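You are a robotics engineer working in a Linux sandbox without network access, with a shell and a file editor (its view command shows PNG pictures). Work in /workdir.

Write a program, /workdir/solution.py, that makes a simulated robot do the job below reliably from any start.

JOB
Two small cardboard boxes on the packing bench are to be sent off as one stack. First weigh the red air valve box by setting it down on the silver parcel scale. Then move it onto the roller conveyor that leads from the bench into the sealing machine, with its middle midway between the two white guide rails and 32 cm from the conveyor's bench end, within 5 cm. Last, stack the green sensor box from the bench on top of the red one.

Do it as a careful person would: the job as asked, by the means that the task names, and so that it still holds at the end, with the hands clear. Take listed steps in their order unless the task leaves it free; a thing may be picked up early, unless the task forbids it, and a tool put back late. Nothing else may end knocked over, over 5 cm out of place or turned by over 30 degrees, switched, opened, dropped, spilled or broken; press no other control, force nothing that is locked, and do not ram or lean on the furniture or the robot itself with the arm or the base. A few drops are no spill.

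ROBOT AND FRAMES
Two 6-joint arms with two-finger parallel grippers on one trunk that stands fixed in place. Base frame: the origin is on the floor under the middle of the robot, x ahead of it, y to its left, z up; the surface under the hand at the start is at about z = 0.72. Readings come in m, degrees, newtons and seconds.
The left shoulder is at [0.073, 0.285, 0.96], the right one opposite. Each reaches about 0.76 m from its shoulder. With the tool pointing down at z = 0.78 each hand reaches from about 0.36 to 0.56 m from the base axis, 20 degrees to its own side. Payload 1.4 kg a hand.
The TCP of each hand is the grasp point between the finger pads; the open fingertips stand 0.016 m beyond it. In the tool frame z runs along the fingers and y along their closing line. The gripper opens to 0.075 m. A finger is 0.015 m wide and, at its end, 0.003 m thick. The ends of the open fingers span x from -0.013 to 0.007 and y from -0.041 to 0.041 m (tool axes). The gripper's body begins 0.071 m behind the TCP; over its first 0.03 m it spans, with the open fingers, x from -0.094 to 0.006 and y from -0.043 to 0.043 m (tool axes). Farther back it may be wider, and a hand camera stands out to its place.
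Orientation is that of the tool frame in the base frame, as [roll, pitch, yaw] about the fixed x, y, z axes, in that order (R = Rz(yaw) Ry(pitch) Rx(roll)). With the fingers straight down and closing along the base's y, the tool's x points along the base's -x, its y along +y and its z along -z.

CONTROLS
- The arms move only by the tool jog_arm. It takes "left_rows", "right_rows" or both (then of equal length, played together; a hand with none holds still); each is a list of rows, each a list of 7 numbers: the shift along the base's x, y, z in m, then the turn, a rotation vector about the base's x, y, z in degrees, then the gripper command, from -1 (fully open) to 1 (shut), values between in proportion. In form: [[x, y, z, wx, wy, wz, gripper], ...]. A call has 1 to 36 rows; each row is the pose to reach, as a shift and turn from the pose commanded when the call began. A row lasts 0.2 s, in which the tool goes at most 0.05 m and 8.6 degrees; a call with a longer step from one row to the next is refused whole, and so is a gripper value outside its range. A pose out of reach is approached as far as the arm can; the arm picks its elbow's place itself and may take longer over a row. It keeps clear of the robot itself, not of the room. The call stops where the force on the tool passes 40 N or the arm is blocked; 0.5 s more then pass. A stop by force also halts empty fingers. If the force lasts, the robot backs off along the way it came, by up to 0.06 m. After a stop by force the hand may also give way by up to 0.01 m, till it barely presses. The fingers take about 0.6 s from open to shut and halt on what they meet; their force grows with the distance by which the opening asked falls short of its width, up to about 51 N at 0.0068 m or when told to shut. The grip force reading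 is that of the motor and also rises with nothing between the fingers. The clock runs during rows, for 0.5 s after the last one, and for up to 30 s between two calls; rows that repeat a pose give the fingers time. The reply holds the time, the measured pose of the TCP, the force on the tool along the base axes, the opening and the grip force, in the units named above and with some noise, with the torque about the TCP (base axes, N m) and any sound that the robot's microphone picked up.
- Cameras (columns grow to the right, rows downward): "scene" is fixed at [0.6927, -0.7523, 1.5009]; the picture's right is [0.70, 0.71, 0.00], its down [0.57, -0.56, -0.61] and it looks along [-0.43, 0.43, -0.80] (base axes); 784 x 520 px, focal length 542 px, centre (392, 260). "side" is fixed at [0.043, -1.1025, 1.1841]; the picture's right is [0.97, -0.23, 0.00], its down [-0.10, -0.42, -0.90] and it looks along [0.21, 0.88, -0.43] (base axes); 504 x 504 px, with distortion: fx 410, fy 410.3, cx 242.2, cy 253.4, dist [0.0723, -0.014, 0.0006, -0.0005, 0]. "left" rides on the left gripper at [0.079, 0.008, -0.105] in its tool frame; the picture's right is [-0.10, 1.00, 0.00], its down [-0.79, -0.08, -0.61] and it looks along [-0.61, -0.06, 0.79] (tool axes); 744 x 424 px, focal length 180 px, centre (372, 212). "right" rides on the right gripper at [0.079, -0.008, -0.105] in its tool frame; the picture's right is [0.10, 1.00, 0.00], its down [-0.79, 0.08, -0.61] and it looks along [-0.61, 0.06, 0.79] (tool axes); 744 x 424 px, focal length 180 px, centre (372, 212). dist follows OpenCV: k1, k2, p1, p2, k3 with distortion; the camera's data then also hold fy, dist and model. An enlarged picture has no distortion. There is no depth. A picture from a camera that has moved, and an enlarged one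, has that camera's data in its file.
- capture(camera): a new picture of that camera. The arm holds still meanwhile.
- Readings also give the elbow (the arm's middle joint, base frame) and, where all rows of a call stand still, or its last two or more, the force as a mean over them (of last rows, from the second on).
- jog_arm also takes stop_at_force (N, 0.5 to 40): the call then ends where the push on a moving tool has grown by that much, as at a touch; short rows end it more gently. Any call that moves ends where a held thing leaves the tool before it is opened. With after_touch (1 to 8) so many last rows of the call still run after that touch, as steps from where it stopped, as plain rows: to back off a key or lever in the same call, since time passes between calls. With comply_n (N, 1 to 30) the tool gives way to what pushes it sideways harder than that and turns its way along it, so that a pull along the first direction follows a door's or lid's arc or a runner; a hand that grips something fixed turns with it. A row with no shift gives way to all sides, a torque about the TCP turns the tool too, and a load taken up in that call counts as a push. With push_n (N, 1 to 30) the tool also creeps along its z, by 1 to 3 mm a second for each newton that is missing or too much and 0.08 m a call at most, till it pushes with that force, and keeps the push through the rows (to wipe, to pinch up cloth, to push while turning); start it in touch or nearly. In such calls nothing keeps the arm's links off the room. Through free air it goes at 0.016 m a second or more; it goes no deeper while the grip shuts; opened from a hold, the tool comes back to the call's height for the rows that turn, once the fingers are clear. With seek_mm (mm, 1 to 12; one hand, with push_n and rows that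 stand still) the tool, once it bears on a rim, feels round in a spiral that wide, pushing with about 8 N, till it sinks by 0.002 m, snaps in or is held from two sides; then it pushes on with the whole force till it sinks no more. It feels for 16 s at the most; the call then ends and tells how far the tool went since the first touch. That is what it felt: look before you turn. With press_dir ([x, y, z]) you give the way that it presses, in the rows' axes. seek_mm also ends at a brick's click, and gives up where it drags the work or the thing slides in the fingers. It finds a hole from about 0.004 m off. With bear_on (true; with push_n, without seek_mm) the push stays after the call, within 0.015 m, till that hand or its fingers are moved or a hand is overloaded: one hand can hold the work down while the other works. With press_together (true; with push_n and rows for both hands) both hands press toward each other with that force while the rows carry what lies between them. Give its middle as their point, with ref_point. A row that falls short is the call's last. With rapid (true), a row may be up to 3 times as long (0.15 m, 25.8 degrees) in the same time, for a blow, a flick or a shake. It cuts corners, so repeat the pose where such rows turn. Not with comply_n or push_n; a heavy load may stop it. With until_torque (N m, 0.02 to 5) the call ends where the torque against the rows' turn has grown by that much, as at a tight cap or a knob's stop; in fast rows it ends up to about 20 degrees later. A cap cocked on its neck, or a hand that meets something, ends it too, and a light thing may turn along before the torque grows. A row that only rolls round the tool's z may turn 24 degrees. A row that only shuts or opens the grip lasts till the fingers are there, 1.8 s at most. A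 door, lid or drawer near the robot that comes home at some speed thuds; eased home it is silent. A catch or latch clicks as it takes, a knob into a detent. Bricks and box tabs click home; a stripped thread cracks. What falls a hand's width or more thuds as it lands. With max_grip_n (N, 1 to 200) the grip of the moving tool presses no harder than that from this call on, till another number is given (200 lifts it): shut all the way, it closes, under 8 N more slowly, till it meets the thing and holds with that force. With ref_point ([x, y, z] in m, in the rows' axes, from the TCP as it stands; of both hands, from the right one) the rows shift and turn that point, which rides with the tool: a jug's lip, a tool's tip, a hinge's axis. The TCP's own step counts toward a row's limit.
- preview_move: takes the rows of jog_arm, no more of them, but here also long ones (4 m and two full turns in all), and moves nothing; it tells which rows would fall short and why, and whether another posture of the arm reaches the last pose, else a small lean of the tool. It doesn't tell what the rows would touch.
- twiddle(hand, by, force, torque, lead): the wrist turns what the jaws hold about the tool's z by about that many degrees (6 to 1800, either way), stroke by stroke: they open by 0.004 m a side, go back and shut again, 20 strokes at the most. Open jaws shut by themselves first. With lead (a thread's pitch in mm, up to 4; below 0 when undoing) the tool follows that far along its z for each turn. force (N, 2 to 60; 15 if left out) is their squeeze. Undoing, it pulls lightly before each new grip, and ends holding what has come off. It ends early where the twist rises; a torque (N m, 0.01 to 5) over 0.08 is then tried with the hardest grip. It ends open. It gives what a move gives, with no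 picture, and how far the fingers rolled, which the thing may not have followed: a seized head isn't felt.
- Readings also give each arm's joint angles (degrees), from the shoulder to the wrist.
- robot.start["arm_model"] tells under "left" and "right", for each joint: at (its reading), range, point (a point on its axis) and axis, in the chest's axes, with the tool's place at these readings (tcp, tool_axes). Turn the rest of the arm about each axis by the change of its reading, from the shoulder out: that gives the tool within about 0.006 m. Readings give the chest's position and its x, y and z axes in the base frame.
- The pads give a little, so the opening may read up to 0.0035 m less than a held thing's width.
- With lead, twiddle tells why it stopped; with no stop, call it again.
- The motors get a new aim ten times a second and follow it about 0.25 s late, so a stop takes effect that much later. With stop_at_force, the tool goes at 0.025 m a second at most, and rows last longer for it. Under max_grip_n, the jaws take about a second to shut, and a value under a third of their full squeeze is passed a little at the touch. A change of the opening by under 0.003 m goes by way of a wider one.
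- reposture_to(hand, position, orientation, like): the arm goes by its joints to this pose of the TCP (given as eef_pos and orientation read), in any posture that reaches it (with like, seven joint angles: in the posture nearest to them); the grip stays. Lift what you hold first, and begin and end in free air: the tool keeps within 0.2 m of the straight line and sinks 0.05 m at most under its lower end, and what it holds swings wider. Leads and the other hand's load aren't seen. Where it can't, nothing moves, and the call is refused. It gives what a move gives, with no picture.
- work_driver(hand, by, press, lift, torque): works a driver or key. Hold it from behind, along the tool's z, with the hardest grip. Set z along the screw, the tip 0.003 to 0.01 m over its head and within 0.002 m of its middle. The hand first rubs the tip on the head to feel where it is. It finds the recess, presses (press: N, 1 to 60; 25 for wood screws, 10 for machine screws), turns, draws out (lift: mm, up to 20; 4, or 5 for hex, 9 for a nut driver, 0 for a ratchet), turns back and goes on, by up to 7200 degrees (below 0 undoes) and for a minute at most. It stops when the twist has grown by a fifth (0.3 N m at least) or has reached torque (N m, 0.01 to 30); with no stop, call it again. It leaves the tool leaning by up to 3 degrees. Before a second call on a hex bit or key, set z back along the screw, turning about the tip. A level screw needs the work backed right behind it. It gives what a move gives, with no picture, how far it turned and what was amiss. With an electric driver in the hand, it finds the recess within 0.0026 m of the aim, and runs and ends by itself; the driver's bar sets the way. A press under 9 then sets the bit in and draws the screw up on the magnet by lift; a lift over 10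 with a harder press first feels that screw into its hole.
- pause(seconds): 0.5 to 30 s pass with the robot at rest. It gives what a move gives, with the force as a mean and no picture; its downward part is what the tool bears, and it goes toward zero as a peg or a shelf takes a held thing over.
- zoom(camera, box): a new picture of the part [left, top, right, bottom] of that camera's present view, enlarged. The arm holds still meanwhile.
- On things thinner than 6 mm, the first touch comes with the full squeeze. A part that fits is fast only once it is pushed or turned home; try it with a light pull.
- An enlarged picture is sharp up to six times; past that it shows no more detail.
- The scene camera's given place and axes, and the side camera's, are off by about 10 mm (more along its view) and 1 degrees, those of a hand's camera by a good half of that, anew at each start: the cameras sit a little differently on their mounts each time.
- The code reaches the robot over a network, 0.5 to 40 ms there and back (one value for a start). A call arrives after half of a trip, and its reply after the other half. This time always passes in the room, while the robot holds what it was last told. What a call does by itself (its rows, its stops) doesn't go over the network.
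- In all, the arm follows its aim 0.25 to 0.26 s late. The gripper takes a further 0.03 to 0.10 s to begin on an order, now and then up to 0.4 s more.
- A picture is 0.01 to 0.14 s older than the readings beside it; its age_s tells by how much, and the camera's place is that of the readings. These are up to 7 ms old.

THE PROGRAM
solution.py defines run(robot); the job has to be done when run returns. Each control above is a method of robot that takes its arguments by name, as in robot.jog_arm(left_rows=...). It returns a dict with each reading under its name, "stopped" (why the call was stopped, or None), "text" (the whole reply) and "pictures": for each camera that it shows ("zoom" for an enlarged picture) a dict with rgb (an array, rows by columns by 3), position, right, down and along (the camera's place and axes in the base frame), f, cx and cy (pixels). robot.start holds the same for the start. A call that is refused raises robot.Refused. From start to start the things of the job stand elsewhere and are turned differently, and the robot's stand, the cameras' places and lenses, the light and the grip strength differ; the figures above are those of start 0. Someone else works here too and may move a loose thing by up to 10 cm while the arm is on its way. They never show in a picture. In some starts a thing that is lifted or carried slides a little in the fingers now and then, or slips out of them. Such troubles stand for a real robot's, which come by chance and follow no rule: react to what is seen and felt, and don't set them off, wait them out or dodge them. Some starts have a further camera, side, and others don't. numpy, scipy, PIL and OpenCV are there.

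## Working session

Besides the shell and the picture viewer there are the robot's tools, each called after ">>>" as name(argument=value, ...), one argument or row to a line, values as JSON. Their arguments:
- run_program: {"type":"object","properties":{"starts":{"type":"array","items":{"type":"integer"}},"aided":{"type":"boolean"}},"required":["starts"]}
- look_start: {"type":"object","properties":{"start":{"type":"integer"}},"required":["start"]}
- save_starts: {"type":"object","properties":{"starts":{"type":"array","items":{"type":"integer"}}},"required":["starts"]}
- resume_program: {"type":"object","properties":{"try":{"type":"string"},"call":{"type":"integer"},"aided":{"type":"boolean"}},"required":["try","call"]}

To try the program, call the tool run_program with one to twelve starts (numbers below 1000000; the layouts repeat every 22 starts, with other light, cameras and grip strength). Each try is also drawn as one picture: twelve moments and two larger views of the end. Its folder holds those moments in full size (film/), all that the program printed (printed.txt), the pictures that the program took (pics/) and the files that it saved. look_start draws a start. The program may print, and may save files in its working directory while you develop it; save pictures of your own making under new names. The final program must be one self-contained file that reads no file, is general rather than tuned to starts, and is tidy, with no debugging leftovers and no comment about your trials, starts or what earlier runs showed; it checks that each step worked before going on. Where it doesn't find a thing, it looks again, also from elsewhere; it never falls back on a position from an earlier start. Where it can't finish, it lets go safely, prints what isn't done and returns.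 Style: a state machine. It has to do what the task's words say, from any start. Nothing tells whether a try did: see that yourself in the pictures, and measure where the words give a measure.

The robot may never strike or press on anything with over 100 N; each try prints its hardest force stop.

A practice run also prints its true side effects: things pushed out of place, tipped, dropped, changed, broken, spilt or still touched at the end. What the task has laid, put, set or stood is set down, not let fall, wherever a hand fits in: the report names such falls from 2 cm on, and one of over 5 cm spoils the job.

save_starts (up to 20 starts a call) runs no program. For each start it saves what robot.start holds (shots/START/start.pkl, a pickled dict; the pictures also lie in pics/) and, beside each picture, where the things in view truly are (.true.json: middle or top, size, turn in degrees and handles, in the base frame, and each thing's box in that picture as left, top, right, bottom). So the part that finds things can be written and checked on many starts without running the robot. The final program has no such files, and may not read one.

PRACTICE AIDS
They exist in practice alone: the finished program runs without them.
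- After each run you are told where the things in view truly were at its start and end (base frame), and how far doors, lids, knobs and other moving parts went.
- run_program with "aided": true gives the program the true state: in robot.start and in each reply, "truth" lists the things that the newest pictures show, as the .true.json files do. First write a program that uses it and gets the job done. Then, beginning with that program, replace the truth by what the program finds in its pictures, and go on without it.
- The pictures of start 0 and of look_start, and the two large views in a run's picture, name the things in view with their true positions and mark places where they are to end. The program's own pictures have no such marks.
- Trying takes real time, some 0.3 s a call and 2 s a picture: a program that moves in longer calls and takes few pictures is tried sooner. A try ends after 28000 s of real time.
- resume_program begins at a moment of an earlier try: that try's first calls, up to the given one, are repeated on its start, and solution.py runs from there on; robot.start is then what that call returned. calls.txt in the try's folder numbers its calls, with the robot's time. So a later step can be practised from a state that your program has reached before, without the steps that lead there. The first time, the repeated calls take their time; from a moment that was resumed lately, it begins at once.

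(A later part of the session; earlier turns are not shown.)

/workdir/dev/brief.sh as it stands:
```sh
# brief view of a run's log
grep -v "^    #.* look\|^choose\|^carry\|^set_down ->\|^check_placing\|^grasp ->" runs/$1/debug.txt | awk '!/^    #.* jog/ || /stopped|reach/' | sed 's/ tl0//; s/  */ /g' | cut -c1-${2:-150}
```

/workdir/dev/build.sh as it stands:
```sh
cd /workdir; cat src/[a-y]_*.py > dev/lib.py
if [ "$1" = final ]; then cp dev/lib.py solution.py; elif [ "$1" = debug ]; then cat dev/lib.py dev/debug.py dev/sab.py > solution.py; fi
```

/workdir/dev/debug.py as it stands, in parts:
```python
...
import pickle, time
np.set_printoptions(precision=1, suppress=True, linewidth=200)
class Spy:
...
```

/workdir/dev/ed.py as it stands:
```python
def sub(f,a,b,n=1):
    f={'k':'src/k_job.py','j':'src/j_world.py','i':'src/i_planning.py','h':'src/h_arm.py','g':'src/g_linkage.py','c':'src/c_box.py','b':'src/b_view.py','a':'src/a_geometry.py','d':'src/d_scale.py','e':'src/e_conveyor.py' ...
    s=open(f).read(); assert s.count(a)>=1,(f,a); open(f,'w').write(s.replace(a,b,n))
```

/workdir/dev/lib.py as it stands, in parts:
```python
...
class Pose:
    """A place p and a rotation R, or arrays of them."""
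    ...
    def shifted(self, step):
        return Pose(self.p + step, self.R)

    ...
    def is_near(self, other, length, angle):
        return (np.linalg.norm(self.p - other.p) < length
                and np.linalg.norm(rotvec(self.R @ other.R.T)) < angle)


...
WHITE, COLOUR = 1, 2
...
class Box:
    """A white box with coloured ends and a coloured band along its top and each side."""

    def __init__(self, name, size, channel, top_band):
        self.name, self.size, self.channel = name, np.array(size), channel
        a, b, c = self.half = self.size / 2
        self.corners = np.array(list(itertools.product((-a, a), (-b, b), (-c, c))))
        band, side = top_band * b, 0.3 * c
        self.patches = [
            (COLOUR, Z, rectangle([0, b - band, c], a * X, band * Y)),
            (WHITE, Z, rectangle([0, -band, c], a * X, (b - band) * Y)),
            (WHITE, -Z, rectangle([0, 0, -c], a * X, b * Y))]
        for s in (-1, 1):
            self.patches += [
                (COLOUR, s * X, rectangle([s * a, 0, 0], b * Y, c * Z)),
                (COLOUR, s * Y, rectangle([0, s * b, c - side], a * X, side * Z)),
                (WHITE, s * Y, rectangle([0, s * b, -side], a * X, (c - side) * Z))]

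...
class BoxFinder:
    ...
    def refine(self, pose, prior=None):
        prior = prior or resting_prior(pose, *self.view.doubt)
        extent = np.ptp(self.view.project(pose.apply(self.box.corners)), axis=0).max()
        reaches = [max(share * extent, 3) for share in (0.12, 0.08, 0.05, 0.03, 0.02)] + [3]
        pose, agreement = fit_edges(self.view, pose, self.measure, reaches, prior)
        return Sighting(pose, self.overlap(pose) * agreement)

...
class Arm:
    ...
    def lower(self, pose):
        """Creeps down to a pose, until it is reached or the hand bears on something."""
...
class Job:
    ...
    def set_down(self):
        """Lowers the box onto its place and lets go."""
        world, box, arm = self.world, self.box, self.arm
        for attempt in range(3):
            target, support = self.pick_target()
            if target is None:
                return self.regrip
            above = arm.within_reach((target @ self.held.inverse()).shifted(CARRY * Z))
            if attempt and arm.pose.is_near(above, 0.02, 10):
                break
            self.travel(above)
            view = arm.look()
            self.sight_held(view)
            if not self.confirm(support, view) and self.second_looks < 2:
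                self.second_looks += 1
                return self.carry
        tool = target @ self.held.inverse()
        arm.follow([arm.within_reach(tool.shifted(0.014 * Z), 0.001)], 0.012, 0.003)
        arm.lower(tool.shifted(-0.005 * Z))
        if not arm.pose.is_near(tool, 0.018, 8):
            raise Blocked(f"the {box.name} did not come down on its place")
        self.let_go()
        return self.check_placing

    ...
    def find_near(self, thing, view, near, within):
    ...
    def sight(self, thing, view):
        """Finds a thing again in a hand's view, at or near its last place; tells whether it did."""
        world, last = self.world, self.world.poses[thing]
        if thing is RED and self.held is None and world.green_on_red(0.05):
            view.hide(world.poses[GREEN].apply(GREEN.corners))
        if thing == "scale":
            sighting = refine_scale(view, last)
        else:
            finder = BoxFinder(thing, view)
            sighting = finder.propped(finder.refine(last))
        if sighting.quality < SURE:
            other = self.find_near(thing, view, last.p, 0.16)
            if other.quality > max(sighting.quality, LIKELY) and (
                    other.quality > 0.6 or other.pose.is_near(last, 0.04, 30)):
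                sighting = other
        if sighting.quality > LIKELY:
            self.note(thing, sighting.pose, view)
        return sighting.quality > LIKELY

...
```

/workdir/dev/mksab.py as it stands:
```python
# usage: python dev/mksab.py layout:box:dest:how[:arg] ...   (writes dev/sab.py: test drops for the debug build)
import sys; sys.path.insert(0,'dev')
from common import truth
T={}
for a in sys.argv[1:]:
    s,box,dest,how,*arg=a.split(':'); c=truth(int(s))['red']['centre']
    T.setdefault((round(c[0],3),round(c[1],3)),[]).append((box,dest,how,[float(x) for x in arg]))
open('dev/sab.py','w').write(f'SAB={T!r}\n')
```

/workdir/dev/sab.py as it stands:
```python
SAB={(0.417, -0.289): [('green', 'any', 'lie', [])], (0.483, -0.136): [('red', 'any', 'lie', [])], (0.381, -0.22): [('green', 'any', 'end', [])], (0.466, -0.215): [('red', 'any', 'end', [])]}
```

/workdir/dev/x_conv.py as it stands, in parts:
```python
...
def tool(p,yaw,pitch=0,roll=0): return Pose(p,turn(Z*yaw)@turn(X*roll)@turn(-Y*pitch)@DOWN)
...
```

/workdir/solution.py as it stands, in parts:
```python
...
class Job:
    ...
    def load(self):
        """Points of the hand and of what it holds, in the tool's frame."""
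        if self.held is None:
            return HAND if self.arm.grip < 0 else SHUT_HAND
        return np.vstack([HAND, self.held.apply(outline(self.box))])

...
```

```bash
cd /workdir; for s in 4 7; do echo == $s; sh dev/brief.sh 023_start$s 130 | grep -v "held\|confirm\|sight True scale\|target" | tail -n +8 | grep -A28 "SABOTAGE done" | head -34; done
```

```text
== 4
SABOTAGE done
 #77 jog r 16 p [ 361.1 -150.8 846.4] F [ 4.3 5. -3.5] o 75.1 0.1 ['right hand out of reach, appro:row 1 (row 1: joint 4 at its en
recover -> choose 
 sight True green [ 404.8 -285.2 749.5] y-163 l90u[0. 1. 0.] err[0.8 0.8 0.5] 2.9 tl90 q [98.9 98.9] tilt [0.9 3.3 0. ] sag -1.8
approach -> grasp hold [-0. 16.5 0. ] [180. 90. 0.]
 sight True green [ 406.1 -283.4 749.5] y-163 l90u[ 0. 1. -0.] err[2.1 2.6 0.5] 2.7 tl90 q [99.8 99.8] tilt [2.2 3.1 0. ] sag -2.0
 sight True green [ 406.5 -283.8 749.5] y-164 l90u[0. 1. 0.] err[2.5 2.2 0.5] 2.2 tl90 q [98.5 98.5] tilt [2.2 2.8 0. ] sag -1.9
 sight False green [ 402.9 -298.2 742. ] y-180 l0 err[ -5.1 -28.2 -7. ] 2.2 tl90 q [27.5 43.3] tilt [2.2 2.8 0. ] sag -1.9
look_again -> choose red b [ 10.4 -545.4 745. ] y0 l0 err[-22.6 -11.4 0. ] 2.4 green [ 407.3 -268.3 749.5] y1 l90u[ 0. -1. 0.] err
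 sight True green [ 409.2 -265.9 749.5] y0 l90u[-0. -1. -0.] err[1.2 4.1 0.5] 2.2 tl90 q [33.2 99.6] tilt [2.1 3.1 0. ] sag -2.0
approach -> grasp hold [ 0. -16.5 -0. ] [ 0. 90. 0.]
 sight True green [ 410.3 -266.7 749.5] y0 l90u[-0. -1. -0.] err[2.3 3.3 0.5] 2.4 tl90 q [99.9 99.9] tilt [2.2 2.8 0. ] sag -2.4
 sight True green [ 410.7 -267.9 749.5] y-0 l90u[-0. -1. -0.] err[2.7 2.1 0.5] 1.9 tl90 q [98.8 98.8] tilt [2.3 2.5 0. ] sag -2.0
 sight False green [ 405.6 -299. 742. ] y0 l0 err[ -4.4 -28. -7. ] 2.0 tl90 q [17.7 40.5] tilt [2.3 2.5 0. ] sag -2.0
look_again -> choose red b [ 10.4 -545.4 745. ] y0 l0 err[-22.6 -11.4 0. ] 2.4 green [ 409. -267.5 749.5] y1 l90u[ 0. -1. 0.] err[
 sight True green [ 411.5 -266.3 749.5] y0 l90u[ 0. -1. 0.] err[1.5 4.7 0.5] 2.5 tl90 q [34. 99.7] tilt [2.1 3.3 0. ] sag -2.0
approach -> grasp hold [ -0. -16.5 -0. ] [ 0. 90. 0.]
 sight True green [ 412.7 -266.7 749.5] y1 l90u[-0. -1. -0.] err[2.7 4.3 0.5] 2.6 tl90 q [99.6 99.6] tilt [2.5 2.7 0. ] sag -2.5
 sight True green [ 413.5 -267.9 749.5] y0 l90u[-0. -1. 0.] err[3.5 3.1 0.5] 2.2 tl90 q [98.9 98.9] tilt [2.4 2.7 0. ] sag -1.6
 sight False green [ 408.4 -299.9 742. ] y-0 l0 err[ -4.6 -27.9 -7. ] 1.7 tl90 q [17.3 58. ] tilt [2.4 2.7 0. ] sag -1.6
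look_again -> choose red b [ 10.4 -545.4 745. ] y0 l0 err[-22.6 -11.4 0. ] 2.4 green [ 412.1 -270. 749.5] y-179 l90u[ 0. 1. -0.] e
 sight True green [ 414.2 -267.3 749.5] y180 l90u[ 0. 1. -0.] err[1.2 4.7 0.5] 2.0 tl90 q [33.2 99.3] tilt [2.4 3.2 0. ] sag -1.9
approach -> grasp hold [-0. 16.5 -0. ] [180. 90. 0.]
 sight True green [ 415.3 -268.9 749.5] y-180 l90u[0. 1. 0.] err[2.3 3.1 0.5] 2.2 tl90 q [99.9 99.9] tilt [2.3 2.8 0. ] sag -1.3
 sight True green [ 415.6 -271.3 749.5] y179 l90u[0. 1. 0.] err[2.6 0.7 0.5] 1.3 tl90 q [98.8 98.8] tilt [2.1 2.5 0. ] sag -2.3
 sight True green [ 408.2 -265.3 749.5] y-179 l90u[-0. 1. -0.] err[-0.8 4.7 0.5] 1.9 tl90 q [99.3 99.3] tilt [3. 3.1 0. ] sag -1.5
regrip -> choose 
 sight True green [ 410.1 -265. 749.5] y-179 l90u[-0. 1. -0.] err[1.1 5. 0.5] 1.9 tl90 q [99.4 99.4] tilt [3.1 3.1 0. ] sag -1.1
approach -> grasp hold [-0. 16.5 -0. ] [180. 90. 0.]
== 7
SABOTAGE done
 find red box scene 0.91
search -> choose red b [ 456.3 -143. 752. ] y-28 l90u[-0. 1. -0.] err[-12.7 27. 0. ] -0.0 tl90 green [ 443.3 -261.7 742. ] y16 l0 
 sight True red b [ 471. -170.9 752. ] y-27 l90u[0. 1. 0.] err[ 2. -0.9 0. ] 0.5 tl90 q [62.3 99.8] tilt [-1.8 0.4 0. ] sag -0.5
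approach -> choose 
 sight True red b [ 472.1 -172.9 752. ] y-28 l90u[0. 1. 0.] err[ 3.1 -2.9 0. ] 0.3 tl90 q [99.8 99.8] tilt [-1.7 0.4 0. ] sag -1.2
approach -> grasp hold [-13. 4. -0.] [ 20. -90. 0.]
 sight True red b [ 471.9 -172.2 752. ] y-28 l90u[-0. 1. 0.] err[ 2.9 -2.2 0. ] 0.2 tl90 q [99. 99.] tilt [-1.7 0.2 0. ] sag -0.6
 sight True red b [ 471.8 -171.6 752. ] y-28 l90u[-0. 1. 0.] err[ 2.8 -1.6 0. ] 0.4 tl90 q [88.9 88.9] tilt [-1.7 -0. 0. ] sag 0.3
 #62 jog r 3 p [ 470.6 -138.9 764.3] F [ 0.1 0.4 -0.7] o 74.8 0.4 ["right hand out of reach, appro:row 1 (row 1: the arm can't tak
 sight True red b [ 470.6 -115.8 747. ] y17 l0 err[-1.4 -2.8 0. ] -0.0 q [44.3 95.8] tilt [-1.6 0.1 0. ] sag -0.5
 sight True red b [ 473.1 -114.2 747. ] y17 l0 err[ 1.1 -1.2 0. ] -0.2 q [99.8 99.8] tilt [-2.5 -0. 0. ] sag 1.2
approach -> grasp hold [-0. 0. -0.] [-0. 0. 0.]
 sight True red b [ 472.6 -113.7 747. ] y17 l0 err[ 0.6 -0.7 0. ] -0.2 q [98.7 98.7] tilt [-2.3 -0.2 0. ] sag 0.4
 sight True red b [ 472.7 -112.4 747. ] y17 l0 err[0.7 0.6 0. ] -0.2 q [99.2 99.2] tilt [-2.9 -0.2 0. ] sag -0.1
 sight True red b [ 463.6 -454.5 765. ] y15 l0 err[ 2.6 -1.5 0. ] -0.1 q [84.5 84.5] tilt [-1.2 -1.7 0. ] sag 0.8
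 sight True red b [ 463.1 -456.2 765. ] y15 l0 err[ 2.1 -3.2 0. ] -0.3 q [88. 88.] tilt [-1.1 -1.4 0. ] sag 0.3
approach -> grasp hold [-0. -0. 0.] [-0. 0. 0.]
 sight True red b [ 461.9 -455.2 765. ] y15 l0 err[ 0.9 -2.2 0. ] -0.3 q [88.8 88.8] tilt [-1.5 -1. 0. ] sag 0.6
 sight True red b [ 461.6 -454.9 765. ] y15 l0 err[ 0.6 -1.9 0. ] -0.4 q [94.5 94.5] tilt [-2. -1.5 0. ] sag -0.7
 sight True red b [ 29.3 -544.3 745. ] y-0 l0 err[ 0.3 -4.3 0. ] -0.4 q [98.3 98.3] tilt [ 1. -0.6 0. ] sag 5.1
 sight True green [ 390.3 -305.3 742. ] y3 l0 err[-1.7 5.7 0. ] -0.7 q [ 1. 99.] tilt [ 2.7 -0.1 0. ] sag -3.2
approach -> choose 
 sight True green [ 391.2 -306.5 742. ] y3 l0 err[-0.8 4.5 0. ] -1.5 q [98.8 98.8] tilt [3.5 0.9 0. ] sag -1.9
approach -> grasp hold [-0. -0. 5.] [0. 0. 0.]
 sight True green [ 392.2 -309.5 742. ] y3 l0 err[0.2 1.5 0. ] -1.3 q [98.1 98.1] tilt [2.8 0.9 0. ] sag -2.9
 sight True green [ 393.7 -312.8 742. ] y3 l0 err[ 1.7 -1.8 0. ] -1.3 q [93.9 93.9] tilt [1.9 0.7 0. ] sag -2.7
recover -> look_again 
look_again -> choose red b [ 29.3 -544.3 745. ] y-0 l0 err[ 0.3 -4.3 0. ] -0.4 green [ 384. -311.5 742. ] y2 l0 err[-4. 5.5 0. ] -
```

```bash
cd /workdir; echo == 18; sh dev/brief.sh 023_start18 150 | tail -n +8 | head -70
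```

```text
== 18
 sight True red b [ 468.5 -214.5 747. ] y-12 l0 err[2.5 0.5 0. ] -0.4 q [87.2 99.8] tilt [1. 0.6 0. ] sag -0.4
approach -> grasp hold [ 0. -0. 0.9] [ -0. 0. -30.]
 sight True red b [ 469.7 -215.1 747. ] y-13 l0 err[ 3.7 -0.1 0. ] -0.5 q [99.9 99.9] tilt [1. 0.7 0. ] sag -0.2
 sight True red b [ 469.6 -215.7 747. ] y-13 l0 err[ 3.6 -0.7 0. ] -0.8 q [96.4 96.4] tilt [1.1 0.6 0. ] sag 0.6
 held [ 1.1 -0.1 0.1] [-0.1 29.9 -0.2] q [99.1 99.1]
 target [ 484. -207.6 787. ] -90 bench
 target [ 484. -207.6 787. ] -90 bench
 held [1.1 0. 0.1] [-0.1 30. -0.3] q [96.5 96.5]
 target [ 484. -207.6 787. ] -90 bench
 sight True red b [ 485.5 -204.7 787. ] y20 l90u[-1. 0. -0.] err[-0.5 2.3 -0. ] -68.5 tl90 q [98.8 98.8] tilt [ 1.6 -1.6 0. ] sag -5.3
SABOTAGE done
 find red box scene 0.96
search -> choose red b [ 502.8 -198.3 787. ] y-20 l90u[-1. 0. 0.] err[16.8 8.7 0. ] 70.7 tl90 green [567.8 -77. 742. ] y-31 l0 err[16.8 8. 0. ] 1.6 sc
 sight True red b [ 484.6 -204.4 787. ] y-27 l90u[-1. -0. -0.] err[-1.4 2.6 0. ] 64.3 tl90 q [ 27.6 100. ] tilt [ 2.4 -0.6 0. ] sag -5.0
approach -> choose 
 sight True red b [ 486.9 -203.7 787. ] y-123 l90u[-1. 0. -0.] err[0.9 3.3 0. ] -31.8 tl90 q [77.7 81.3] tilt [1.5 0.6 0. ] sag -0.6
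approach -> grasp hold [-25. 0. 0.] [-10. 0. -55.]
 sight True red b [ 492.4 -203.5 789.2] y114 l85u[-1. 0. 0.1] err[ 1.4 5.5 -0.8] -39.5 tl92 q [80.7 87.6] tilt [1.5 0.6 0. ] sag -0.6
 sight True red b [ 489.2 -207.8 787. ] y157 l90u[-1. 0. 0.] err[1.2 3.2 0. ] -15.1 tl90 q [100. 100.] tilt [1.6 0.7 0. ] sag 2.7
 held [-10.4 -1. 26.5] [-2. 60.6 -0.2] q [100. 100.]
 target [ 484.1 -424.3 765. ] 45 scale
 held [-6.1 -0.5 29.7] [-0.6 66.9 0.8] q [83.5 83.5]
 sight True scale [ 453.5 -439.1 740. ] y16 l0 err[-8.5 -8.1 0. ] 16.4 q [45.9 67.3] tilt [1.6 0.7 0. ] sag 2.7
 target [ 484. -207.6 784.2] 45 bench
 held [-3.1 0.2 32.8] [-1. 69.9 0.1] q [90. 90.]
 target [ 484. -207.6 784.2] 45 bench
 sight False red b [ 483.4 -207.4 747. ] y45 l0 err[ 2.4 3.6 -36. ] 0.9 tl150 q [40.2 40.2] tilt [1.6 0.7 0. ] sag 2.7
look_again -> search none green [567.8 -77. 742. ] y-31 l0 err[16.8 8. 0. ] 1.6 scale [ 453.5 -439.1 740. ] y16 l0 err[-8.5 -8.1 0. ] 16.4 tl0 conve [
 find red box scene 0.29
 find red box side 0.3
 find red box right 0.26
 find red box scene 0.28
 find red box side 0.29
 find red box right 0.21
 find red box right 0.26
 find red box right 0.46
 find red box right 0.0
 find red box right 0.27
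 find red box left 0.27
 find red box left 0.74
search -> choose red b [ 539.1 -307.3 747. ] y114 l180u[-0. -0. -1.] err[ 58.1 -96.3 -36. ] 70.2 tl150 green [567.8 -77. 742. ] y-31 l0 err[16.8 8. 0.
 sight True red b [ 473.8 -221.3 805.8] y-57 l90u[-1. 0. -0.] err[ -7.2 -10.3 22.8] 78.5 tl150 q [ 1.8 97. ] tilt [1.2 0.5 0. ] sag 2.7
approach -> choose 
 sight True red b [ 487.8 -202. 762.2] y134 l90u[-1. 0. 0.] err[ 6.8 9. -20.8] -89.7 tl150 q [31.7 66.2] tilt [-0.3 -0.4 0. ] sag 2.7
approach -> choose 
 sight True red b [ 491.6 -198.7 749. ] y160 l90u[-1. 0. 0.] err[ 10.6 12.3 -34. ] -64.4 tl150 q [70.5 70.5] tilt [-0.6 -0.8 0. ] sag 2.7
approach -> grasp hold [-25. -0. 0.] [ -0. 0. -55.]
 sight True red b [ 493.7 -199.6 736.6] y-118 l90u[-1. 0. -0.] err[ 12.7 11.4 -46.4] 17.6 tl150 q [69.7 69.7] tilt [-0.8 -0.6 0. ] sag 2.7
recover -> choose 
 sight True red b [ 415.5 -230. 739.8] y-56 l90u[-1. 0. -0.] err[-19.5 -21. -7.2] 83.2 tl180 q [ 4.4 63.2] tilt [3.1 0.9 0. ] sag 2.7
approach -> choose 
 sight True red b [ 409.3 -219.6 734.5] y-36 l96u[-1. -0. -0.1] err[-25.7 -10.6 -12.5] -77.1 tl180 q [59. 63.8] tilt [3.1 0.9 0. ] sag 2.7
approach -> grasp hold [-25. -0. -0.] [ -0. 0. -40.]
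 sight True red b [ 415.1 -225.8 720.1] y-25 l100u[-1. -0.1 -0.2] err[-19.9 -16.8 -26.9] -66.0 tl180 q [54. 54.] tilt [3.1 0.9 0. ] sag 2.7
recover -> choose 
 sight True red b [ 427.2 -239.8 735.5] y7 l99u[-1. -0.3 -0.2] err[-25.8 -27.8 -11.5] -31.9 tl180 q [36.9 67.1] tilt [3.1 0.9 0. ] sag 2.7
approach -> choose 
 sight True red b [ 429.4 -242.4 733.7] y9 l102u[-0.9 -0.4 -0.2] err[-23.6 -30.4 -13.3] -29.9 tl180 q [39.8 57.3] tilt [3.1 0.9 0. ] sag 2.7
approach -> choose 
 sight True red b [ 431. -237.9 730.1] y14 l102u[-0.8 -0.6 -0.2] err[-22. -25.9 -16.9] -24.9 tl180 q [54.6 54.6] tilt [3.1 0.9 0. ] sag 2.7
approach -> grasp hold [-25. -0. -0.] [-90. 90. 0.]
 sight True red b [ 456.5 -211.6 747. ] y-142 l0 err[3.5 0.4 0. ] -0.6 tl180 q [29.4 60.2] tilt [ 0.3 -0.5 0. ] sag -1.1
 sight True red b [ 461.1 -213.6 747. ] y-142 l0 err[ 8.1 -1.6 0. ] -0.7 tl180 q [46.8 51.9] tilt [-0.8 -0.6 0. ] sag -3.0
 sight False red b [ 461.1 -213.6 747. ] y-142 l0 err[ 8.1 -1.6 0. ] -0.7 tl180 q [29.1 30.5] tilt [-0.8 -0.6 0. ] sag -3.0
approach -> look_again 
look_again -> search none green [567.8 -77. 742. ] y-31 l0 err[16.8 8. 0. ] 1.6 scale [ 453.5 -439.1 740. ] y16 l0 err[-8.5 -8.1 0. ] 16.4 tl0 conve [
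 find red box scene 0.27
 find red box side 0.31
 find red box right 0.3
 find red box scene 0.23
```

```bash
cd /workdir; grep -n "" runs/023_start4/debug.txt | awk '/SABOTAGE done/{f=1} f' | sed 's/  */ /g' | cut -c1-170 | sed -n '18,52p'; grep -n "" runs/023_start4/debug.txt | awk '/regrip -> choose/{f=1} f' | sed 's/  */ /g' | cut -c1-170 | grep -v "jog\| look " | head -30
```

```text
147: #89 look 23 r fq0.95
148: held [-1.2 0.4 13.1] [89.5 -0.3 0.3] q [99.5 99.5]
149:grasp -> carry 
150: target [ 405.2 -298.4 763. ] 180 bench
151:carry -> set_down 
152: target [ 405.2 -298.4 763. ] 180 bench
153: #90 jog r 10 p [ 403.5 -307.3 809.9] F [-3.8 2.7 -2.8] o 39.8 25.2 
154: #91 look 24 r fq0.95
155: held [-1.3 0.3 13.1] [89.5 -0.3 0.5] q [97.1 97.1]
156: target [ 405.2 -298.4 763. ] 180 bench
157: #92 jog r 3 p [ 407.7 -311.2 789.3] F [ 3.5 -2.2 -1.6] o 39.8 26.1 
158: #93 jog r 1 p [ 404.4 -309.8 784.5] F [0.1 0.1 0. ] o 39.8 25.7 
159: #94 jog r 6 p [ 401.8 -308.4 765.9] F [-3.3 3.5 1.1] o 39.8 25.5 
160: #95 jog r 3 p [ 402.1 -308.2 765.9] F [-3.5 2.2 1. ] o 74.9 0.0 
161: #96 jog r 10 p [ 362.3 -401.9 856.8] F [ 6. -5. -1.6] o 74.9 0.0 
162:set_down -> check_placing 
163: #98 look 25 r fq0.95
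164: sight False green [ 402.9 -298.2 742. ] y-180 l0 err[ -5.1 -28.2 -7. ] 2.2 tl90 q [27.5 43.3] tilt [2.2 2.8 0. ] sag -1.9
165:check_placing -> look_again 
166: #99 jog r 8 p [ 343.5 -302.3 890.6] F [8. 0.7 0.1] o 74.9 0.0 
167: #100 look 26 r fq0.95
168:look_again -> choose red b [ 10.4 -545.4 745. ] y0 l0 err[-22.6 -11.4 0. ] 2.4 tl0 green [ 407.3 -268.3 749.5] y1 l90u[ 0. -1. 0.] err[-0.7 1.7 0.5] 3.1 tl90 scale [ 
169:choose -> approach 
170: #101 jog r 3 p [ 409.6 -269.9 860.8] F [-3.1 -1.4 0.8] o 74.9 0.0 
171: #102 look 27 r fq0.95
172: sight True green [ 409.2 -265.9 749.5] y0 l90u[-0. -1. -0.] err[1.2 4.1 0.5] 2.2 tl90 q [33.2 99.6] tilt [2.1 3.1 0. ] sag -2.0
173:approach -> grasp hold [ 0. -16.5 -0. ] [ 0. 90. 0.]
174: #103 jog r 4 p [ 409.6 -264.6 807.6] F [-1.1 -0.5 1. ] o 74.9 0.1 
175: #104 look 28 r fq0.95
176: sight True green [ 410.3 -266.7 749.5] y0 l90u[-0. -1. -0.] err[2.3 3.3 0.5] 2.4 tl90 q [99.9 99.9] tilt [2.2 2.8 0. ] sag -2.4
177: #105 jog r 8 p [ 411. -265.3 763.6] F [-1.1 -0.3 1.7] o 74.9 0.1 
178: #106 look 29 r fq0.95
179: sight True green [ 410.7 -267.9 749.5] y-0 l90u[-0. -1. -0.] err[2.7 2.1 0.5] 1.9 tl90 q [98.8 98.8] tilt [2.3 2.5 0. ] sag -2.0
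180: #107 jog r 3 p [ 410.4 -266. 762.5] F [-1.1 -0.2 1.6] o 39.8 26.2 
181: #108 jog r 3 p [ 404.4 -267.5 793. ] F [-4.9 -0.1 -2.9] o 39.8 26.5 
266:regrip -> choose 
267:choose -> approach 
270: sight True green [ 410.1 -265. 749.5] y-179 l90u[-0. 1. -0.] err[1.1 5. 0.5] 1.9 tl90 q [99.4 99.4] tilt [3.1 3.1 0. ] sag -1.1
271:approach -> grasp hold [-0. 16.5 -0. ] [180. 90. 0.]
276: sight True green [ 412. -267. 749.5] y-179 l90u[0. 1. 0.] err[3. 3. 0.5] 2.0 tl90 q [99.9 99.9] tilt [2.4 2.9 0. ] sag -1.0
280: sight True green [ 412.1 -269.6 749.5] y-180 l90u[0. 1. 0.] err[3.1 0.4 0.5] 1.4 tl90 q [99.3 99.3] tilt [2.1 2.7 0. ] sag -2.0
284: held [-0.2 0.3 17. ] [89.7 -0.1 -0.6] q [99.4 99.4]
285:grasp -> carry 
286: target [ 405.2 -298.4 763. ] 180 bench
287:carry -> set_down 
288: target [ 405.2 -298.4 763. ] 180 bench
291: held [-0.5 0.3 17.3] [89.8 0. -0.3] q [99. 99.]
292: target [ 405.2 -298.4 763. ] 180 bench
297:set_down -> check_placing 
299: sight False green [ 408.4 -299.9 742. ] y180 l0 err[ -5.6 -27.9 -7. ] 1.9 tl90 q [28.2 39. ] tilt [2.1 2.7 0. ] sag -2.0
300:check_placing -> look_again 
303:look_again -> choose red b [ 10.4 -545.4 745. ] y0 l0 err[-22.6 -11.4 0. ] 2.4 tl0 green [ 412.4 -271.1 749.5] y-179 l90u[ 0. 1. -0.] err[-1.6 0.9 0.5] 3.1 tl90 scale
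304:choose -> approach 
307: sight True green [ 414.7 -268.4 749.5] y-180 l90u[ 0. 1. -0.] err[0.7 3.6 0.5] 2.2 tl90 q [33.2 99.2] tilt [1.6 3.3 0. ] sag -1.7
308:approach -> grasp hold [-0. 16.5 -0. ] [180. 90. 0.]
312: sight True green [ 416. -268.6 749.5] y-180 l90u[ 0. 1. -0.] err[2. 3.4 0.5] 2.3 tl90 q [99.7 99.7] tilt [2.3 2.9 0. ] sag -2.4
316: sight True green [ 416.5 -269.6 749.5] y-180 l90u[-0. 1. -0.] err[2.5 2.4 0.5] 2.1 tl90 q [98.2 98.2] tilt [1.9 2.6 0. ] sag -2.1
320: held [-2.2 0.2 14.2] [89.7 -0.3 -0.1] q [95.7 95.7]
321:grasp -> carry 
322: target [ 405.2 -298.4 763. ] 180 bench
323:carry -> set_down 
324: target [ 405.2 -298.4 763. ] 180 bench
327: held [-3. 0.3 18.7] [90.2 -2.3 1.9] q [98.8 98.8]
328: target [ 405.2 -298.4 763. ] 180 bench
333:set_down -> check_placing 
```

```bash
cd /workdir; sed -n '92,98p' runs/023_start4/calls.txt; cp solution.py /tmp/sol_keep.py; cat dev/lib.py > solution.py; cat >> solution.py <<'E'

def run(robot):
    s=robot.start; ims=[]
    def pose(r): return Pose(r['right_eef_pos'],Rotation.from_euler('xyz',r['right_orientation'],degrees=True).as_matrix())
    def shot(r):
        p=robot.capture(camera='right'); T=p.get('truth'); T=T['things'] if isinstance(T,dict) else T
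        print(np.round(pose(r).p,3),np.round(pose(r).R[:,2],2),r['right_opening'],[(t['centre'],t['tilt']) for t in T if t['name']=='parts pack' and max(t['size'])<0.1]); ims.append(p['pictures']['right']['rgb'][100:400,220:520])
    shot(s); r=robot.jog_arm(right_rows=[[0,0,0,0,0,0,-1]]*3); shot(r)
    for k in range(4):
        d=-pose(r).R[:,2]*0.012; r=robot.jog_arm(right_rows=[[*map(float,d),0,0,0,-1]]); shot(r)
    cv2.imwrite('strip.png',np.vstack([np.hstack(ims[:3]),np.hstack(ims[3:])])[:,:,::-1])
E
```

```text
92 129.5 s jog_arm
93 130.2 s jog_arm
94 132.0 s jog_arm
95 133.3 s jog_arm
96 135.9 s jog_arm
97 136.9 s pause
98 136.9 s capture
```

>>> resume_program(
  try="runs/023_start4",
  call=94,
  aided=true,
)

```text
start 4: the program ran to its end; ended at 137 s after 11 calls; force stops 0; side effects: pack tipped; picture: runs/024_start4/film.png
truly, at the start (base frame, m): parts pack middle [0.417, -0.289, 0.747], turned 93.0 degrees; parcel scale pan top [0.423, -0.5, 0.74], turned 90.0 degrees; infeed conveyor top [0.025, -0.536, 0.72], turned 90.0 degrees; parts pack middle [0.548, -0.278, 0.742], turned 168.0 degrees; measuring jug middle [0.45, 0.18, 0.794], turned 70.0 degrees; parcel scale middle [0.441, -0.5, 0.731], turned 90.0 degrees; second infeed roller middle [0.247, -0.568, 0.698], turned to 0.0 degrees (shut 0.0, open 360.0); third infeed roller middle [0.185, -0.568, 0.698], turned to 0.0 degrees (shut 0.0, open 360.0); first infeed roller middle [0.308, -0.568, 0.698], turned to 0.0 degrees (shut 0.0, open 360.0); fourth infeed roller middle [0.124, -0.568, 0.698], turned to 0.0 degrees (shut 0.0, open 360.0); parcel scale tare button middle [0.527, -0.445, 0.741], slid to -0.0 (shut 0.0, open 0.002); fifth infeed roller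 middle [0.062, -0.568, 0.698], turned to 0.0 degrees (shut 0.0, open 360.0)
truly, at the end (base frame, m): parts pack middle [0.033, -0.534, 0.745], turned -2.0 degrees; parcel scale pan top [0.423, -0.5, 0.74], turned 90.0 degrees; infeed conveyor top [0.025, -0.536, 0.72], turned 90.0 degrees; parts pack middle [0.408, -0.27, 0.749], turned 178.0 degrees; parcel scale tare button middle [0.527, -0.445, 0.741], slid to -0.0 (shut 0.0, open 0.002); parcel scale middle [0.441, -0.5, 0.731], turned 90.0 degrees; first infeed roller middle [0.308, -0.568, 0.698], turned to 0.0 degrees (shut 0.0, open 360.0); second infeed roller middle [0.247, -0.568, 0.698], turned to 0.0 degrees (shut 0.0, open 360.0); third infeed roller middle [0.185, -0.568, 0.698], turned to 0.0 degrees (shut 0.0, open 360.0); pen pot middle [0.43, 0.59, 0.771], turned 90.0 degrees; measuring jug middle [0.45, 0.18, 0.794], turned 70.0 degrees; spray bottle trigger middle [0.595, 0.558, 0.947], turned to -0.0 degrees (shut 0.0, open 20.0); fourth infeed roller middle [0.124, -0.568, 0.698], turned to 0.0 degrees (shut 0.0, open 360.0); sealed parcel middle [0.75, -0.53, 0.772], turned 93.0 degrees; fifth infeed roller middle [0.062, -0.568, 0.698], turned to -0.0 degrees (shut 0.0, open 360.0); spray bottle middle [0.63, 0.57, 0.857], turned 20.0 degrees
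truly, parts that move: second infeed roller turns from 0 (shut) to 360 (open) degrees: 0 at the start, 0 to 0 on the way, 0 at the end; third infeed roller turns from 0 (shut) to 360 (open) degrees: 0 at the start, 0 to 0 on the way, 0 at the end; first infeed roller turns from 0 (shut) to 360 (open) degrees: 0 at the start, 0 to 0 on the way, 0 at the end; fourth infeed roller turns from 0 (shut) to 360 (open) degrees: 0 at the start, 0 to 0 on the way, 0 at the end; parcel scale tare button slides from 0 (shut) to 2 (open) mm: -0 at the start, -0 to -0 on the way, -0 at the end; fifth infeed roller turns from 0 (shut) to 360 (open) degrees: 0 at the start, 0 to 0 on the way, -0 at the end; spray bottle trigger turns from 0 (shut) to 20 (open) degrees: -0 at the start, -0 to -0 on the way, -0 at the end; sixth infeed roller turns from 0 (shut) to 360 (open) degrees: 0 at the start, 0 to 0 on the way, -0 at the end
[ 0.402 -0.308  0.766] [ 0.02  0.74 -0.68] 0.0398 [([0.407, -0.298, 0.765], 39)]
[ 0.402 -0.308  0.766] [ 0.02  0.74 -0.68] 0.0749 [([0.408, -0.27, 0.749], 90)]
[ 0.401 -0.315  0.774] [ 0.01  0.74 -0.67] 0.0749 [([0.408, -0.27, 0.749], 90)]
[ 0.401 -0.323  0.782] [ 0.01  0.75 -0.67] 0.0749 [([0.408, -0.27, 0.749], 90)]
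[ 0.402 -0.333  0.791] [ 0.02  0.75 -0.66] 0.0749 [([0.408, -0.27, 0.749], 90)]
[ 0.401 -0.341  0.798] [ 0.02  0.75 -0.66] 0.0749 [([0.408, -0.27, 0.749], 90)]
```

```bash
cd /workdir; cp /tmp/sol_keep.py solution.py; grep -n " look \|sight\|held" runs/023_start18/debug.txt | awk '/ look /{n=$4; getline; print n, $0}' | sed 's/  */ /g' | cut -c1-110 | sed -n '6,16p;24,34p'; cat > /tmp/v.py <<'E'
import sys,pickle,cv2,numpy as np
run=sys.argv[1]; V=pickle.load(open(f'/workdir/runs/{run}/views.pkl','rb')); ims=[]
for i in map(int,sys.argv[2:]):
    im=np.ascontiguousarray(V[i]['rgb'][40:340,212:532,::-1]); cv2.putText(im,str(i),(5,20),0,0.7,(0,255,255),2); ims.append(im)
while len(ims)%4: ims.append(ims[0]*0)
cv2.imwrite('/workdir/dev/views.png',np.vstack([np.hstack(ims[i:i+4]) for i in range(0,len(ims),4)]))
E
cp /tmp/v.py dev/vv.py; python dev/vv.py 023_start18 6 7 8 10 11 13 14 31
```

```text
6 49: sight True red b [ 485.5 -204.7 787. ] y20 l90u[-1. 0. -0.] err[-0.5 2.3 -0. ] -68.5 tl90 q [98.8 98.8] 
7 59: sight True red b [ 484.6 -204.4 787. ] y-27 l90u[-1. -0. -0.] err[-1.4 2.6 0. ] 64.3 tl90 q [ 27.6 100. 
8 64: sight True red b [ 486.9 -203.7 787. ] y-123 l90u[-1. 0. -0.] err[0.9 3.3 0. ] -31.8 tl90 q [77.7 81.3] 
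9 71: sight True red b [ 492.4 -203.5 789.2] y114 l85u[-1. 0. 0.1] err[ 1.4 5.5 -0.8] -39.5 tl92 q [80.7 87.6]
10 76: sight True red b [ 489.2 -207.8 787. ] y157 l90u[-1. 0. 0.] err[1.2 3.2 0. ] -15.1 tl90 q [100. 100.] t
11 80: held [-10.4 -1. 26.5] [-2. 60.6 -0.2] q [100. 100.]
12 85: held [-6.1 -0.5 29.7] [-0.6 66.9 0.8] q [83.5 83.5]
13 91: held [-3.1 0.2 32.8] [-1. 69.9 0.1] q [90. 90.]
14 100: sight False red b [ 483.4 -207.4 747. ] y45 l0 err[ 2.4 3.6 -36. ] 0.9 tl150 q [40.2 40.2] tilt [1.6 0
15 107: #67 look 16 r fq1.00
17 115: #77 look 18 r fq1.00
29 174: sight True red b [ 409.3 -219.6 734.5] y-36 l96u[-1. -0. -0.1] err[-25.7 -10.6 -12.5] -77.1 tl180 q [5
30 179: sight True red b [ 415.1 -225.8 720.1] y-25 l100u[-1. -0.1 -0.2] err[-19.9 -16.8 -26.9] -66.0 tl180 q 
31 188: sight True red b [ 427.2 -239.8 735.5] y7 l99u[-1. -0.3 -0.2] err[-25.8 -27.8 -11.5] -31.9 tl180 q [36
32 193: sight True red b [ 429.4 -242.4 733.7] y9 l102u[-0.9 -0.4 -0.2] err[-23.6 -30.4 -13.3] -29.9 tl180 q [
33 198: sight True red b [ 431. -237.9 730.1] y14 l102u[-0.8 -0.6 -0.2] err[-22. -25.9 -16.9] -24.9 tl180 q [5
34 204: sight True red b [ 456.5 -211.6 747. ] y-142 l0 err[3.5 0.4 0. ] -0.6 tl180 q [29.4 60.2] tilt [ 0.3 -
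35 207: sight True red b [ 461.1 -213.6 747. ] y-142 l0 err[ 8.1 -1.6 0. ] -0.7 tl180 q [46.8 51.9] tilt [-0.8
36 212: sight False red b [ 461.1 -213.6 747. ] y-142 l0 err[ 8.1 -1.6 0. ] -0.7 tl180 q [29.1 30.5] tilt [-0.
37 219: #148 look 38 r fq1.00
39 227: #158 look 40 r fq1.00
41 233: #164 look 42 r fq1.00
```

View /workdir/dev/views.png

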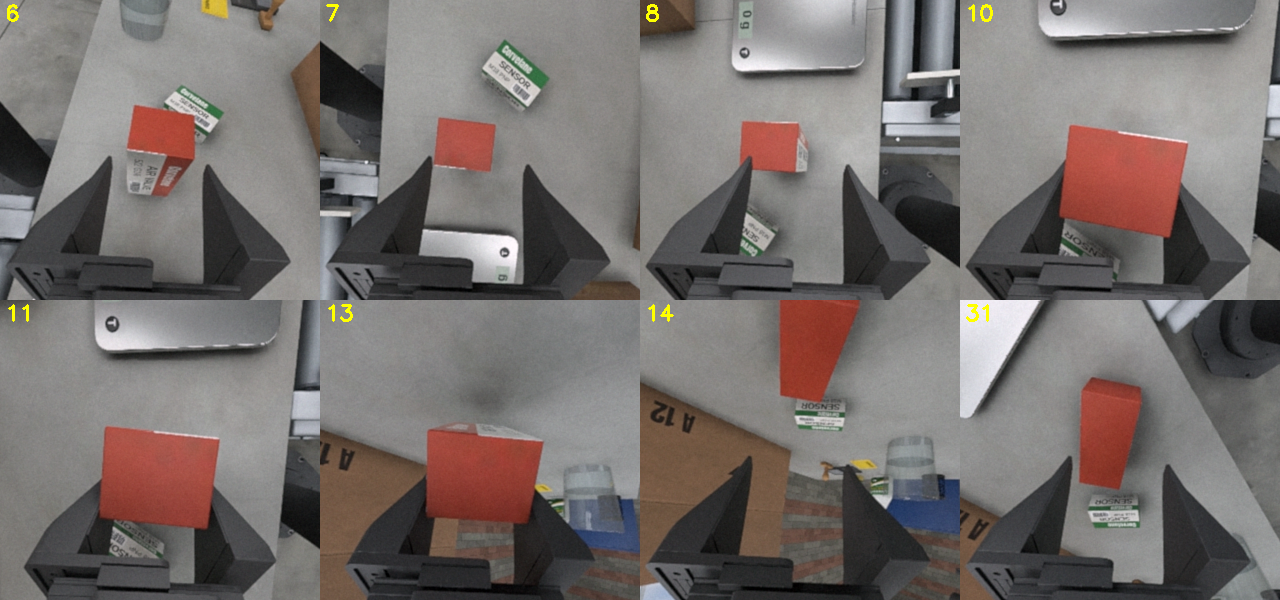

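```bash
cd /workdir; echo == 7; grep -n "" runs/023_start7/debug.txt | sed 's/  */ /g' | cut -c1-150 | grep -B22 -A3 "^[0-9]*:recover -> look_again" | grep -v " look " | head -30;  echo == 11; grep -n "" runs/023_start11/debug.txt | sed 's/  */ /g; s/ tilt.*//' | cut -c1-120 | grep -v " look \|:choose\|:carry -> \|confirm" | awk '!/ jog / || /stopped/' | sed -n '28,100p'
```

```text
== 7
195: sight True green [ 390.3 -305.3 742. ] y3 l0 err[-1.7 5.7 0. ] -0.7 tl0 q [ 1. 99.] tilt [ 2.7 -0.1 0. ] sag -3.2
196:approach -> choose 
197:choose -> approach 
198: #118 jog r 3 p [ 388.7 -303.1 833.5] F [ 4.8 1.2 -1.1] o 74.8 0.1 
200: sight True green [ 391.2 -306.5 742. ] y3 l0 err[-0.8 4.5 0. ] -1.5 tl0 q [98.8 98.8] tilt [3.5 0.9 0. ] sag -1.9
201:approach -> grasp hold [-0. -0. 5.] [0. 0. 0.]
202: #120 jog r 3 p [ 395.3 -307.7 796.1] F [-0.4 0.6 3.2] o 74.8 0.1 
203: #121 jog r 1 p [ 391.2 -307.6 789.1] F [-2.3 -0.1 1.5] o 74.8 0.0 
205: sight True green [ 392.2 -309.5 742. ] y3 l0 err[0.2 1.5 0. ] -1.3 tl0 q [98.1 98.1] tilt [2.8 0.9 0. ] sag -2.9
206: #123 jog r 8 p [ 392.3 -308.5 745.6] F [-1.1 1.7 1.7] o 74.8 0.1 
208: sight True green [ 393.7 -312.8 742. ] y3 l0 err[ 1.7 -1.8 0. ] -1.3 tl0 q [93.9 93.9] tilt [1.9 0.7 0. ] sag -2.7
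209: #125 jog r 3 p [ 392.3 -308.9 745.6] F [-1.5 0.5 2.9] o 56.0 26.1 
210: #126 jog r 3 p [ 387. -308.9 777.2] F [-1. -0.1 -2.6] o 56.2 0.1 
212: held [-1.5 -1.1 36.7] [-0.5 -1.3 -0.1] q [97.5 97.5]
213:grasp -> regrip 
214: #128 jog r 1 p [ 387.9 -308.1 778.2] F [-1.3 -0.1 0.7] o 26.6 0.0 stopped in row 1 (right hand): the held thing left the tool; the commanded pose
215: #130 jog r 3 p [ 387.9 -307.8 778.3] F [-0.3 1.2 -0.1] o 75.0 0.1 
216:recover -> look_again 
217: #131 jog r 5 p [ 330.4 -309.3 886.5] F [ 6.9 0.1 -0.3] o 75.0 0.0 
219:look_again -> choose red b [ 29.3 -544.3 745. ] y-0 l0 err[ 0.3 -4.3 0. ] -0.4 tl0 green [ 384. -311.5 742. ] y2 l0 err[-4. 5.5 0. ] -1.3 tl0 scal
== 11
70: target [ 27.4 -552.2 745. ] 0 conveyor
72: target [ 27.4 -552.2 745. ] 0 conveyor
76: held [ 0.2 -0.6 25.2] [-0. 0.7 -0.3] q [94.9 94.9]
78: target [ 19.2 -557.4 745. ] 0 conveyor
83:set_down -> check_placing 
85: sight True red b [ 21.8 -557.6 745. ] y0 l0 err[-11.2 -21.6 0. ] 1.3 tl0 q [98.5 98.5]
86:check_placing -> choose 
90: sight True green [ 543.5 -259.2 742. ] y37 l0 err[1.5 2.8 0. ] 1.8 tl0 q [98. 98.]
91:approach -> grasp hold [-0. 0. 5.1] [ -0. 0. -40.]
94: sight True green [ 543.3 -259.4 742. ] y37 l0 err[1.3 2.6 0. ] 2.0 tl0 q [91.4 91.4]
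97: sight True green [ 543.3 -258.7 742. ] y39 l0 err[1.3 3.3 0. ] 4.4 tl0 q [80.9 80.9]
102: held [4.8 0.5 1.7] [-0.8 40.3 -0.7] q [86.8 86.8]
103:grasp -> carry 
104: target [ 509.9 -271.8 767. ] 105 bench
106: target [ 509.9 -271.8 767. ] 105 bench
109: held [4.9 0.4 1.4] [-0.7 40.2 -0.6] q [82.4 82.4]
110: target [ 509.9 -271.8 767. ] 105 bench
115:set_down -> check_placing 
117: sight True green [ 511.9 -275.9 767. ] y-14 l90u[-1. 0. -0.] err[-7.1 1.1 0. ] 19.6 tl90 q [93.7 93.7]
118:check_placing -> choose 
120:SABOTAGE done
122: find green box scene 0.42
123: find green box side 0.0
125: find green box right 0.96
126:search -> choose red b [ 21.8 -557.6 745. ] y0 l0 err[-11.2 -21.6 0. ] 1.3 tl0 green [ 540.8 -281.3 767. ] y-102 l90
130: sight True green [ 520.6 -285.7 767. ] y21 l90u[-1. -0. -0.] err[ 1.6 -8.7 0. ] 54.9 tl90 q [11.4 68.4]
131:approach -> choose 
135: sight True green [ 524.6 -284.8 767. ] y35 l90u[-1. -0. 0.] err[ 5.6 -7.8 0. ] 69.0 tl90 q [90.3 90.4]
136:approach -> grasp hold [-5. -0. 6.] [180. -0. 60.]
142: sight True green [ 521.7 -283.4 767. ] y1 l90u[-1. -0. -0.] err[ 2.7 -6.4 0. ] 35.4 tl90 q [89. 89.]
146: sight True green [ 521.3 -283.6 767. ] y-63 l90u[-1. -0. -0.] err[ 2.3 -6.6 0. ] -29.0 tl90 q [83.2 83.2]
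151: held [-3.5 0.2 8.7] [ 0.9 -55. -0.4] q [74.2 74.2]
152:grasp -> carry 
153: target [ 21.8 -557.6 790. ] 0 red box
154: #90 jog r 26 p [ 50.3 -668.9 850.6] F [-0.3 -0.4 0.1] o 24.7 0.0 stopped in row 26 (right hand): the held thing lef
156:recover -> look_again 
159:look_again -> choose red b [ 21.8 -557.6 745. ] y0 l0 err[-11.2 -21.6 0. ] 1.3 tl0 green [ 140.2 -668.3 740. ] y22 l
163: sight True green [ 151.2 -665.9 744.2] y17 l7 err[-10.8 -22.9 4.2] 0.4 tl0 q [84.7 84.8]
164:approach -> grasp hold [ 0. -0. 5.] [-0. 0. 0.]
167: sight True green [ 154.3 -664. 746.5] y18 l6 err[ -7.7 -21. 6.5] 0.7 tl0 q [85.5 85.5]
171: sight True green [ 156.4 -661.7 747.3] y18 l5 err[ -5.6 -18.7 7.3] 0.7 tl0 q [83.3 83.3]
175: held [-0.9 -1.2 38.2] [-0.2 -0.2 -0.3] q [84.6 84.6]
176:grasp -> regrip 
177: #105 jog r 2 p [ 154.1 -662.8 789. ] F [ 0.2 0.7 -0.3] o 26.3 0.2 stopped in row 2 (right hand): the held thing lef
179:recover -> look_again 
182:look_again -> choose red b [ 21.8 -557.6 745. ] y0 l0 err[-11.2 -21.6 0. ] 1.3 tl0 green [ 150.7 -675.1 740. ] y18 l
186: sight True green [ 155.3 -670.1 738.5] y17 l5 err[ -6.7 -22.1 -1.5] 0.9 tl0 q [75.4 75.4]
187:approach -> grasp hold [13.5 0. 5. ] [0. 0. 0.]
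190: sight True green [ 156.8 -668.2 740.2] y17 l7 err[ -5.2 -20.2 0.2] 1.0 tl0 q [88.1 89.2]
193: sight True green [ 156.9 -665.9 740.9] y17 l5 err[ -5.1 -17.9 0.9] 1.2 tl0 q [84.7 84.7]
197: held [10.4 0.6 33.3] [ 0.6 -1.3 0.8] q [80.7 80.7]
198:grasp -> regrip 
199: #119 jog r 2 p [ 168.4 -660.1 791.7] F [ 0.8 -0.8 -1.7] o 24.4 0.1 stopped in row 2 (right hand): the held thing le
201:recover -> look_again 
204:look_again -> choose red b [ 21.8 -557.6 745. ] y0 l0 err[-11.2 -21.6 0. ] 1.3 tl0 green [ 156.6 -667.3 740. ] y15 l
208: sight True green [ 160.1 -663. 736.3] y15 l7 err[ -3.9 -22. -3.7] 0.5 tl0 q [70.3 70.3]
209:approach -> grasp hold [0. 0. 5.] [0. 0. 0.]
212: sight True green [ 160.5 -661.7 738.5] y15 l7 err[ -3.5 -20.7 -1.5] 0.6 tl0 q [85.5 85.5]
216: sight True green [ 157.9 -659.7 739. ] y14 l5 err[ -6.1 -18.7 -1. ] 0.3 tl0 q [84.3 84.4]
220: held [ 2.5 -0.6 2.9] [-0.8 0.9 -0.3] q [88.9 88.9]
221:grasp -> carry 
222: target [ 21.8 -557.6 790. ] 0 red box
223: #134 jog r 7 p [ 30.6 -672.5 801.9] F [-0.7 1.6 2.3] o 27.0 0.1 stopped in row 7 (right hand): the held thing left 
225:recover -> look_again 
228:look_again -> choose red b [ 21.8 -557.6 745. ] y0 l0 err[-11.2 -21.6 0. ] 1.3 tl0 green [ 112. -672. 740.] y16 l0 e
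232: sight True green [ 122.9 -664.3 740. ] y15 l0 err[ -9.1 -19.3 0. ] 1.6 tl0 q [74. 96.1]
233:approach -> grasp hold [0. 0. 5.] [-0. 0. 0.]
236: sight True green [ 124.1 -662.5 740. ] y14 l0 err[ -7.9 -17.5 0. ] 1.0 tl0 q [98. 98.]
242: sight True green [ 123.3 -664.3 740. ] y14 l0 err[ -8.7 -19.3 0. ] 0.8 tl0 q [89.2 89.2]
246: held [-0.2 0.3 3.8] [ 0.6 -0.3 -0.6] q [92. 92.]
247:grasp -> carry 
248: target [ 21.8 -557.6 790. ] 0 red box
251: held [ 0.2 -0. 3.3] [ 0.8 -0.2 -0.5] q [91.5 91.5]
```

```bash
cd /workdir; cat > /tmp/e.py <<'E'
import sys; sys.path.insert(0,'dev')
from ed import sub
sub('c','(WHITE, -Z, rectangle','(COLOUR, -Z, rectangle')
sub('c','"""A white box with coloured ends and a coloured band along its top and each side."""','"""A white box with a coloured bottom, coloured ends, and a band along its top and each side."""')
sub('k','''        arm.lower(tool.shifted(-0.005 * Z))
        if not arm.pose.is_near(tool, 0.018, 8):''','''        arm.lower(tool.shifted(-(0.005 if target.lean < 5 else 0.028) * Z))     # to tip, it has to touch
        if not arm.pose.is_near(tool, 0.018 if target.lean < 5 else 0.03, 8):''')
sub('k','''            other = self.find_near(thing, view, last.p, 0.16)
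            if other.quality''','''            other = self.find_near(thing, view, last.p, 0.16)
            if thing != "scale" and other.pose is not None:     # its plain end looks alike all round
                unturned = finder.refine(Pose(other.pose.p, last.R))
                other = unturned if unturned.quality > other.quality - 0.03 else other
            if other.quality''')
E
python /tmp/e.py; python dev/mksab.py 4:green:any:lie 7:green:red:red:0:0.04:0 11:green:red:red:0:-0.037:10 18:red:any:end 1:green:any:head; sed -i 's/^np.set_printoptions(precision=1/import warnings; warnings.simplefilter("ignore")\n&/' dev/debug.py; sh dev/build.sh debug
```

```text
(no output)
```

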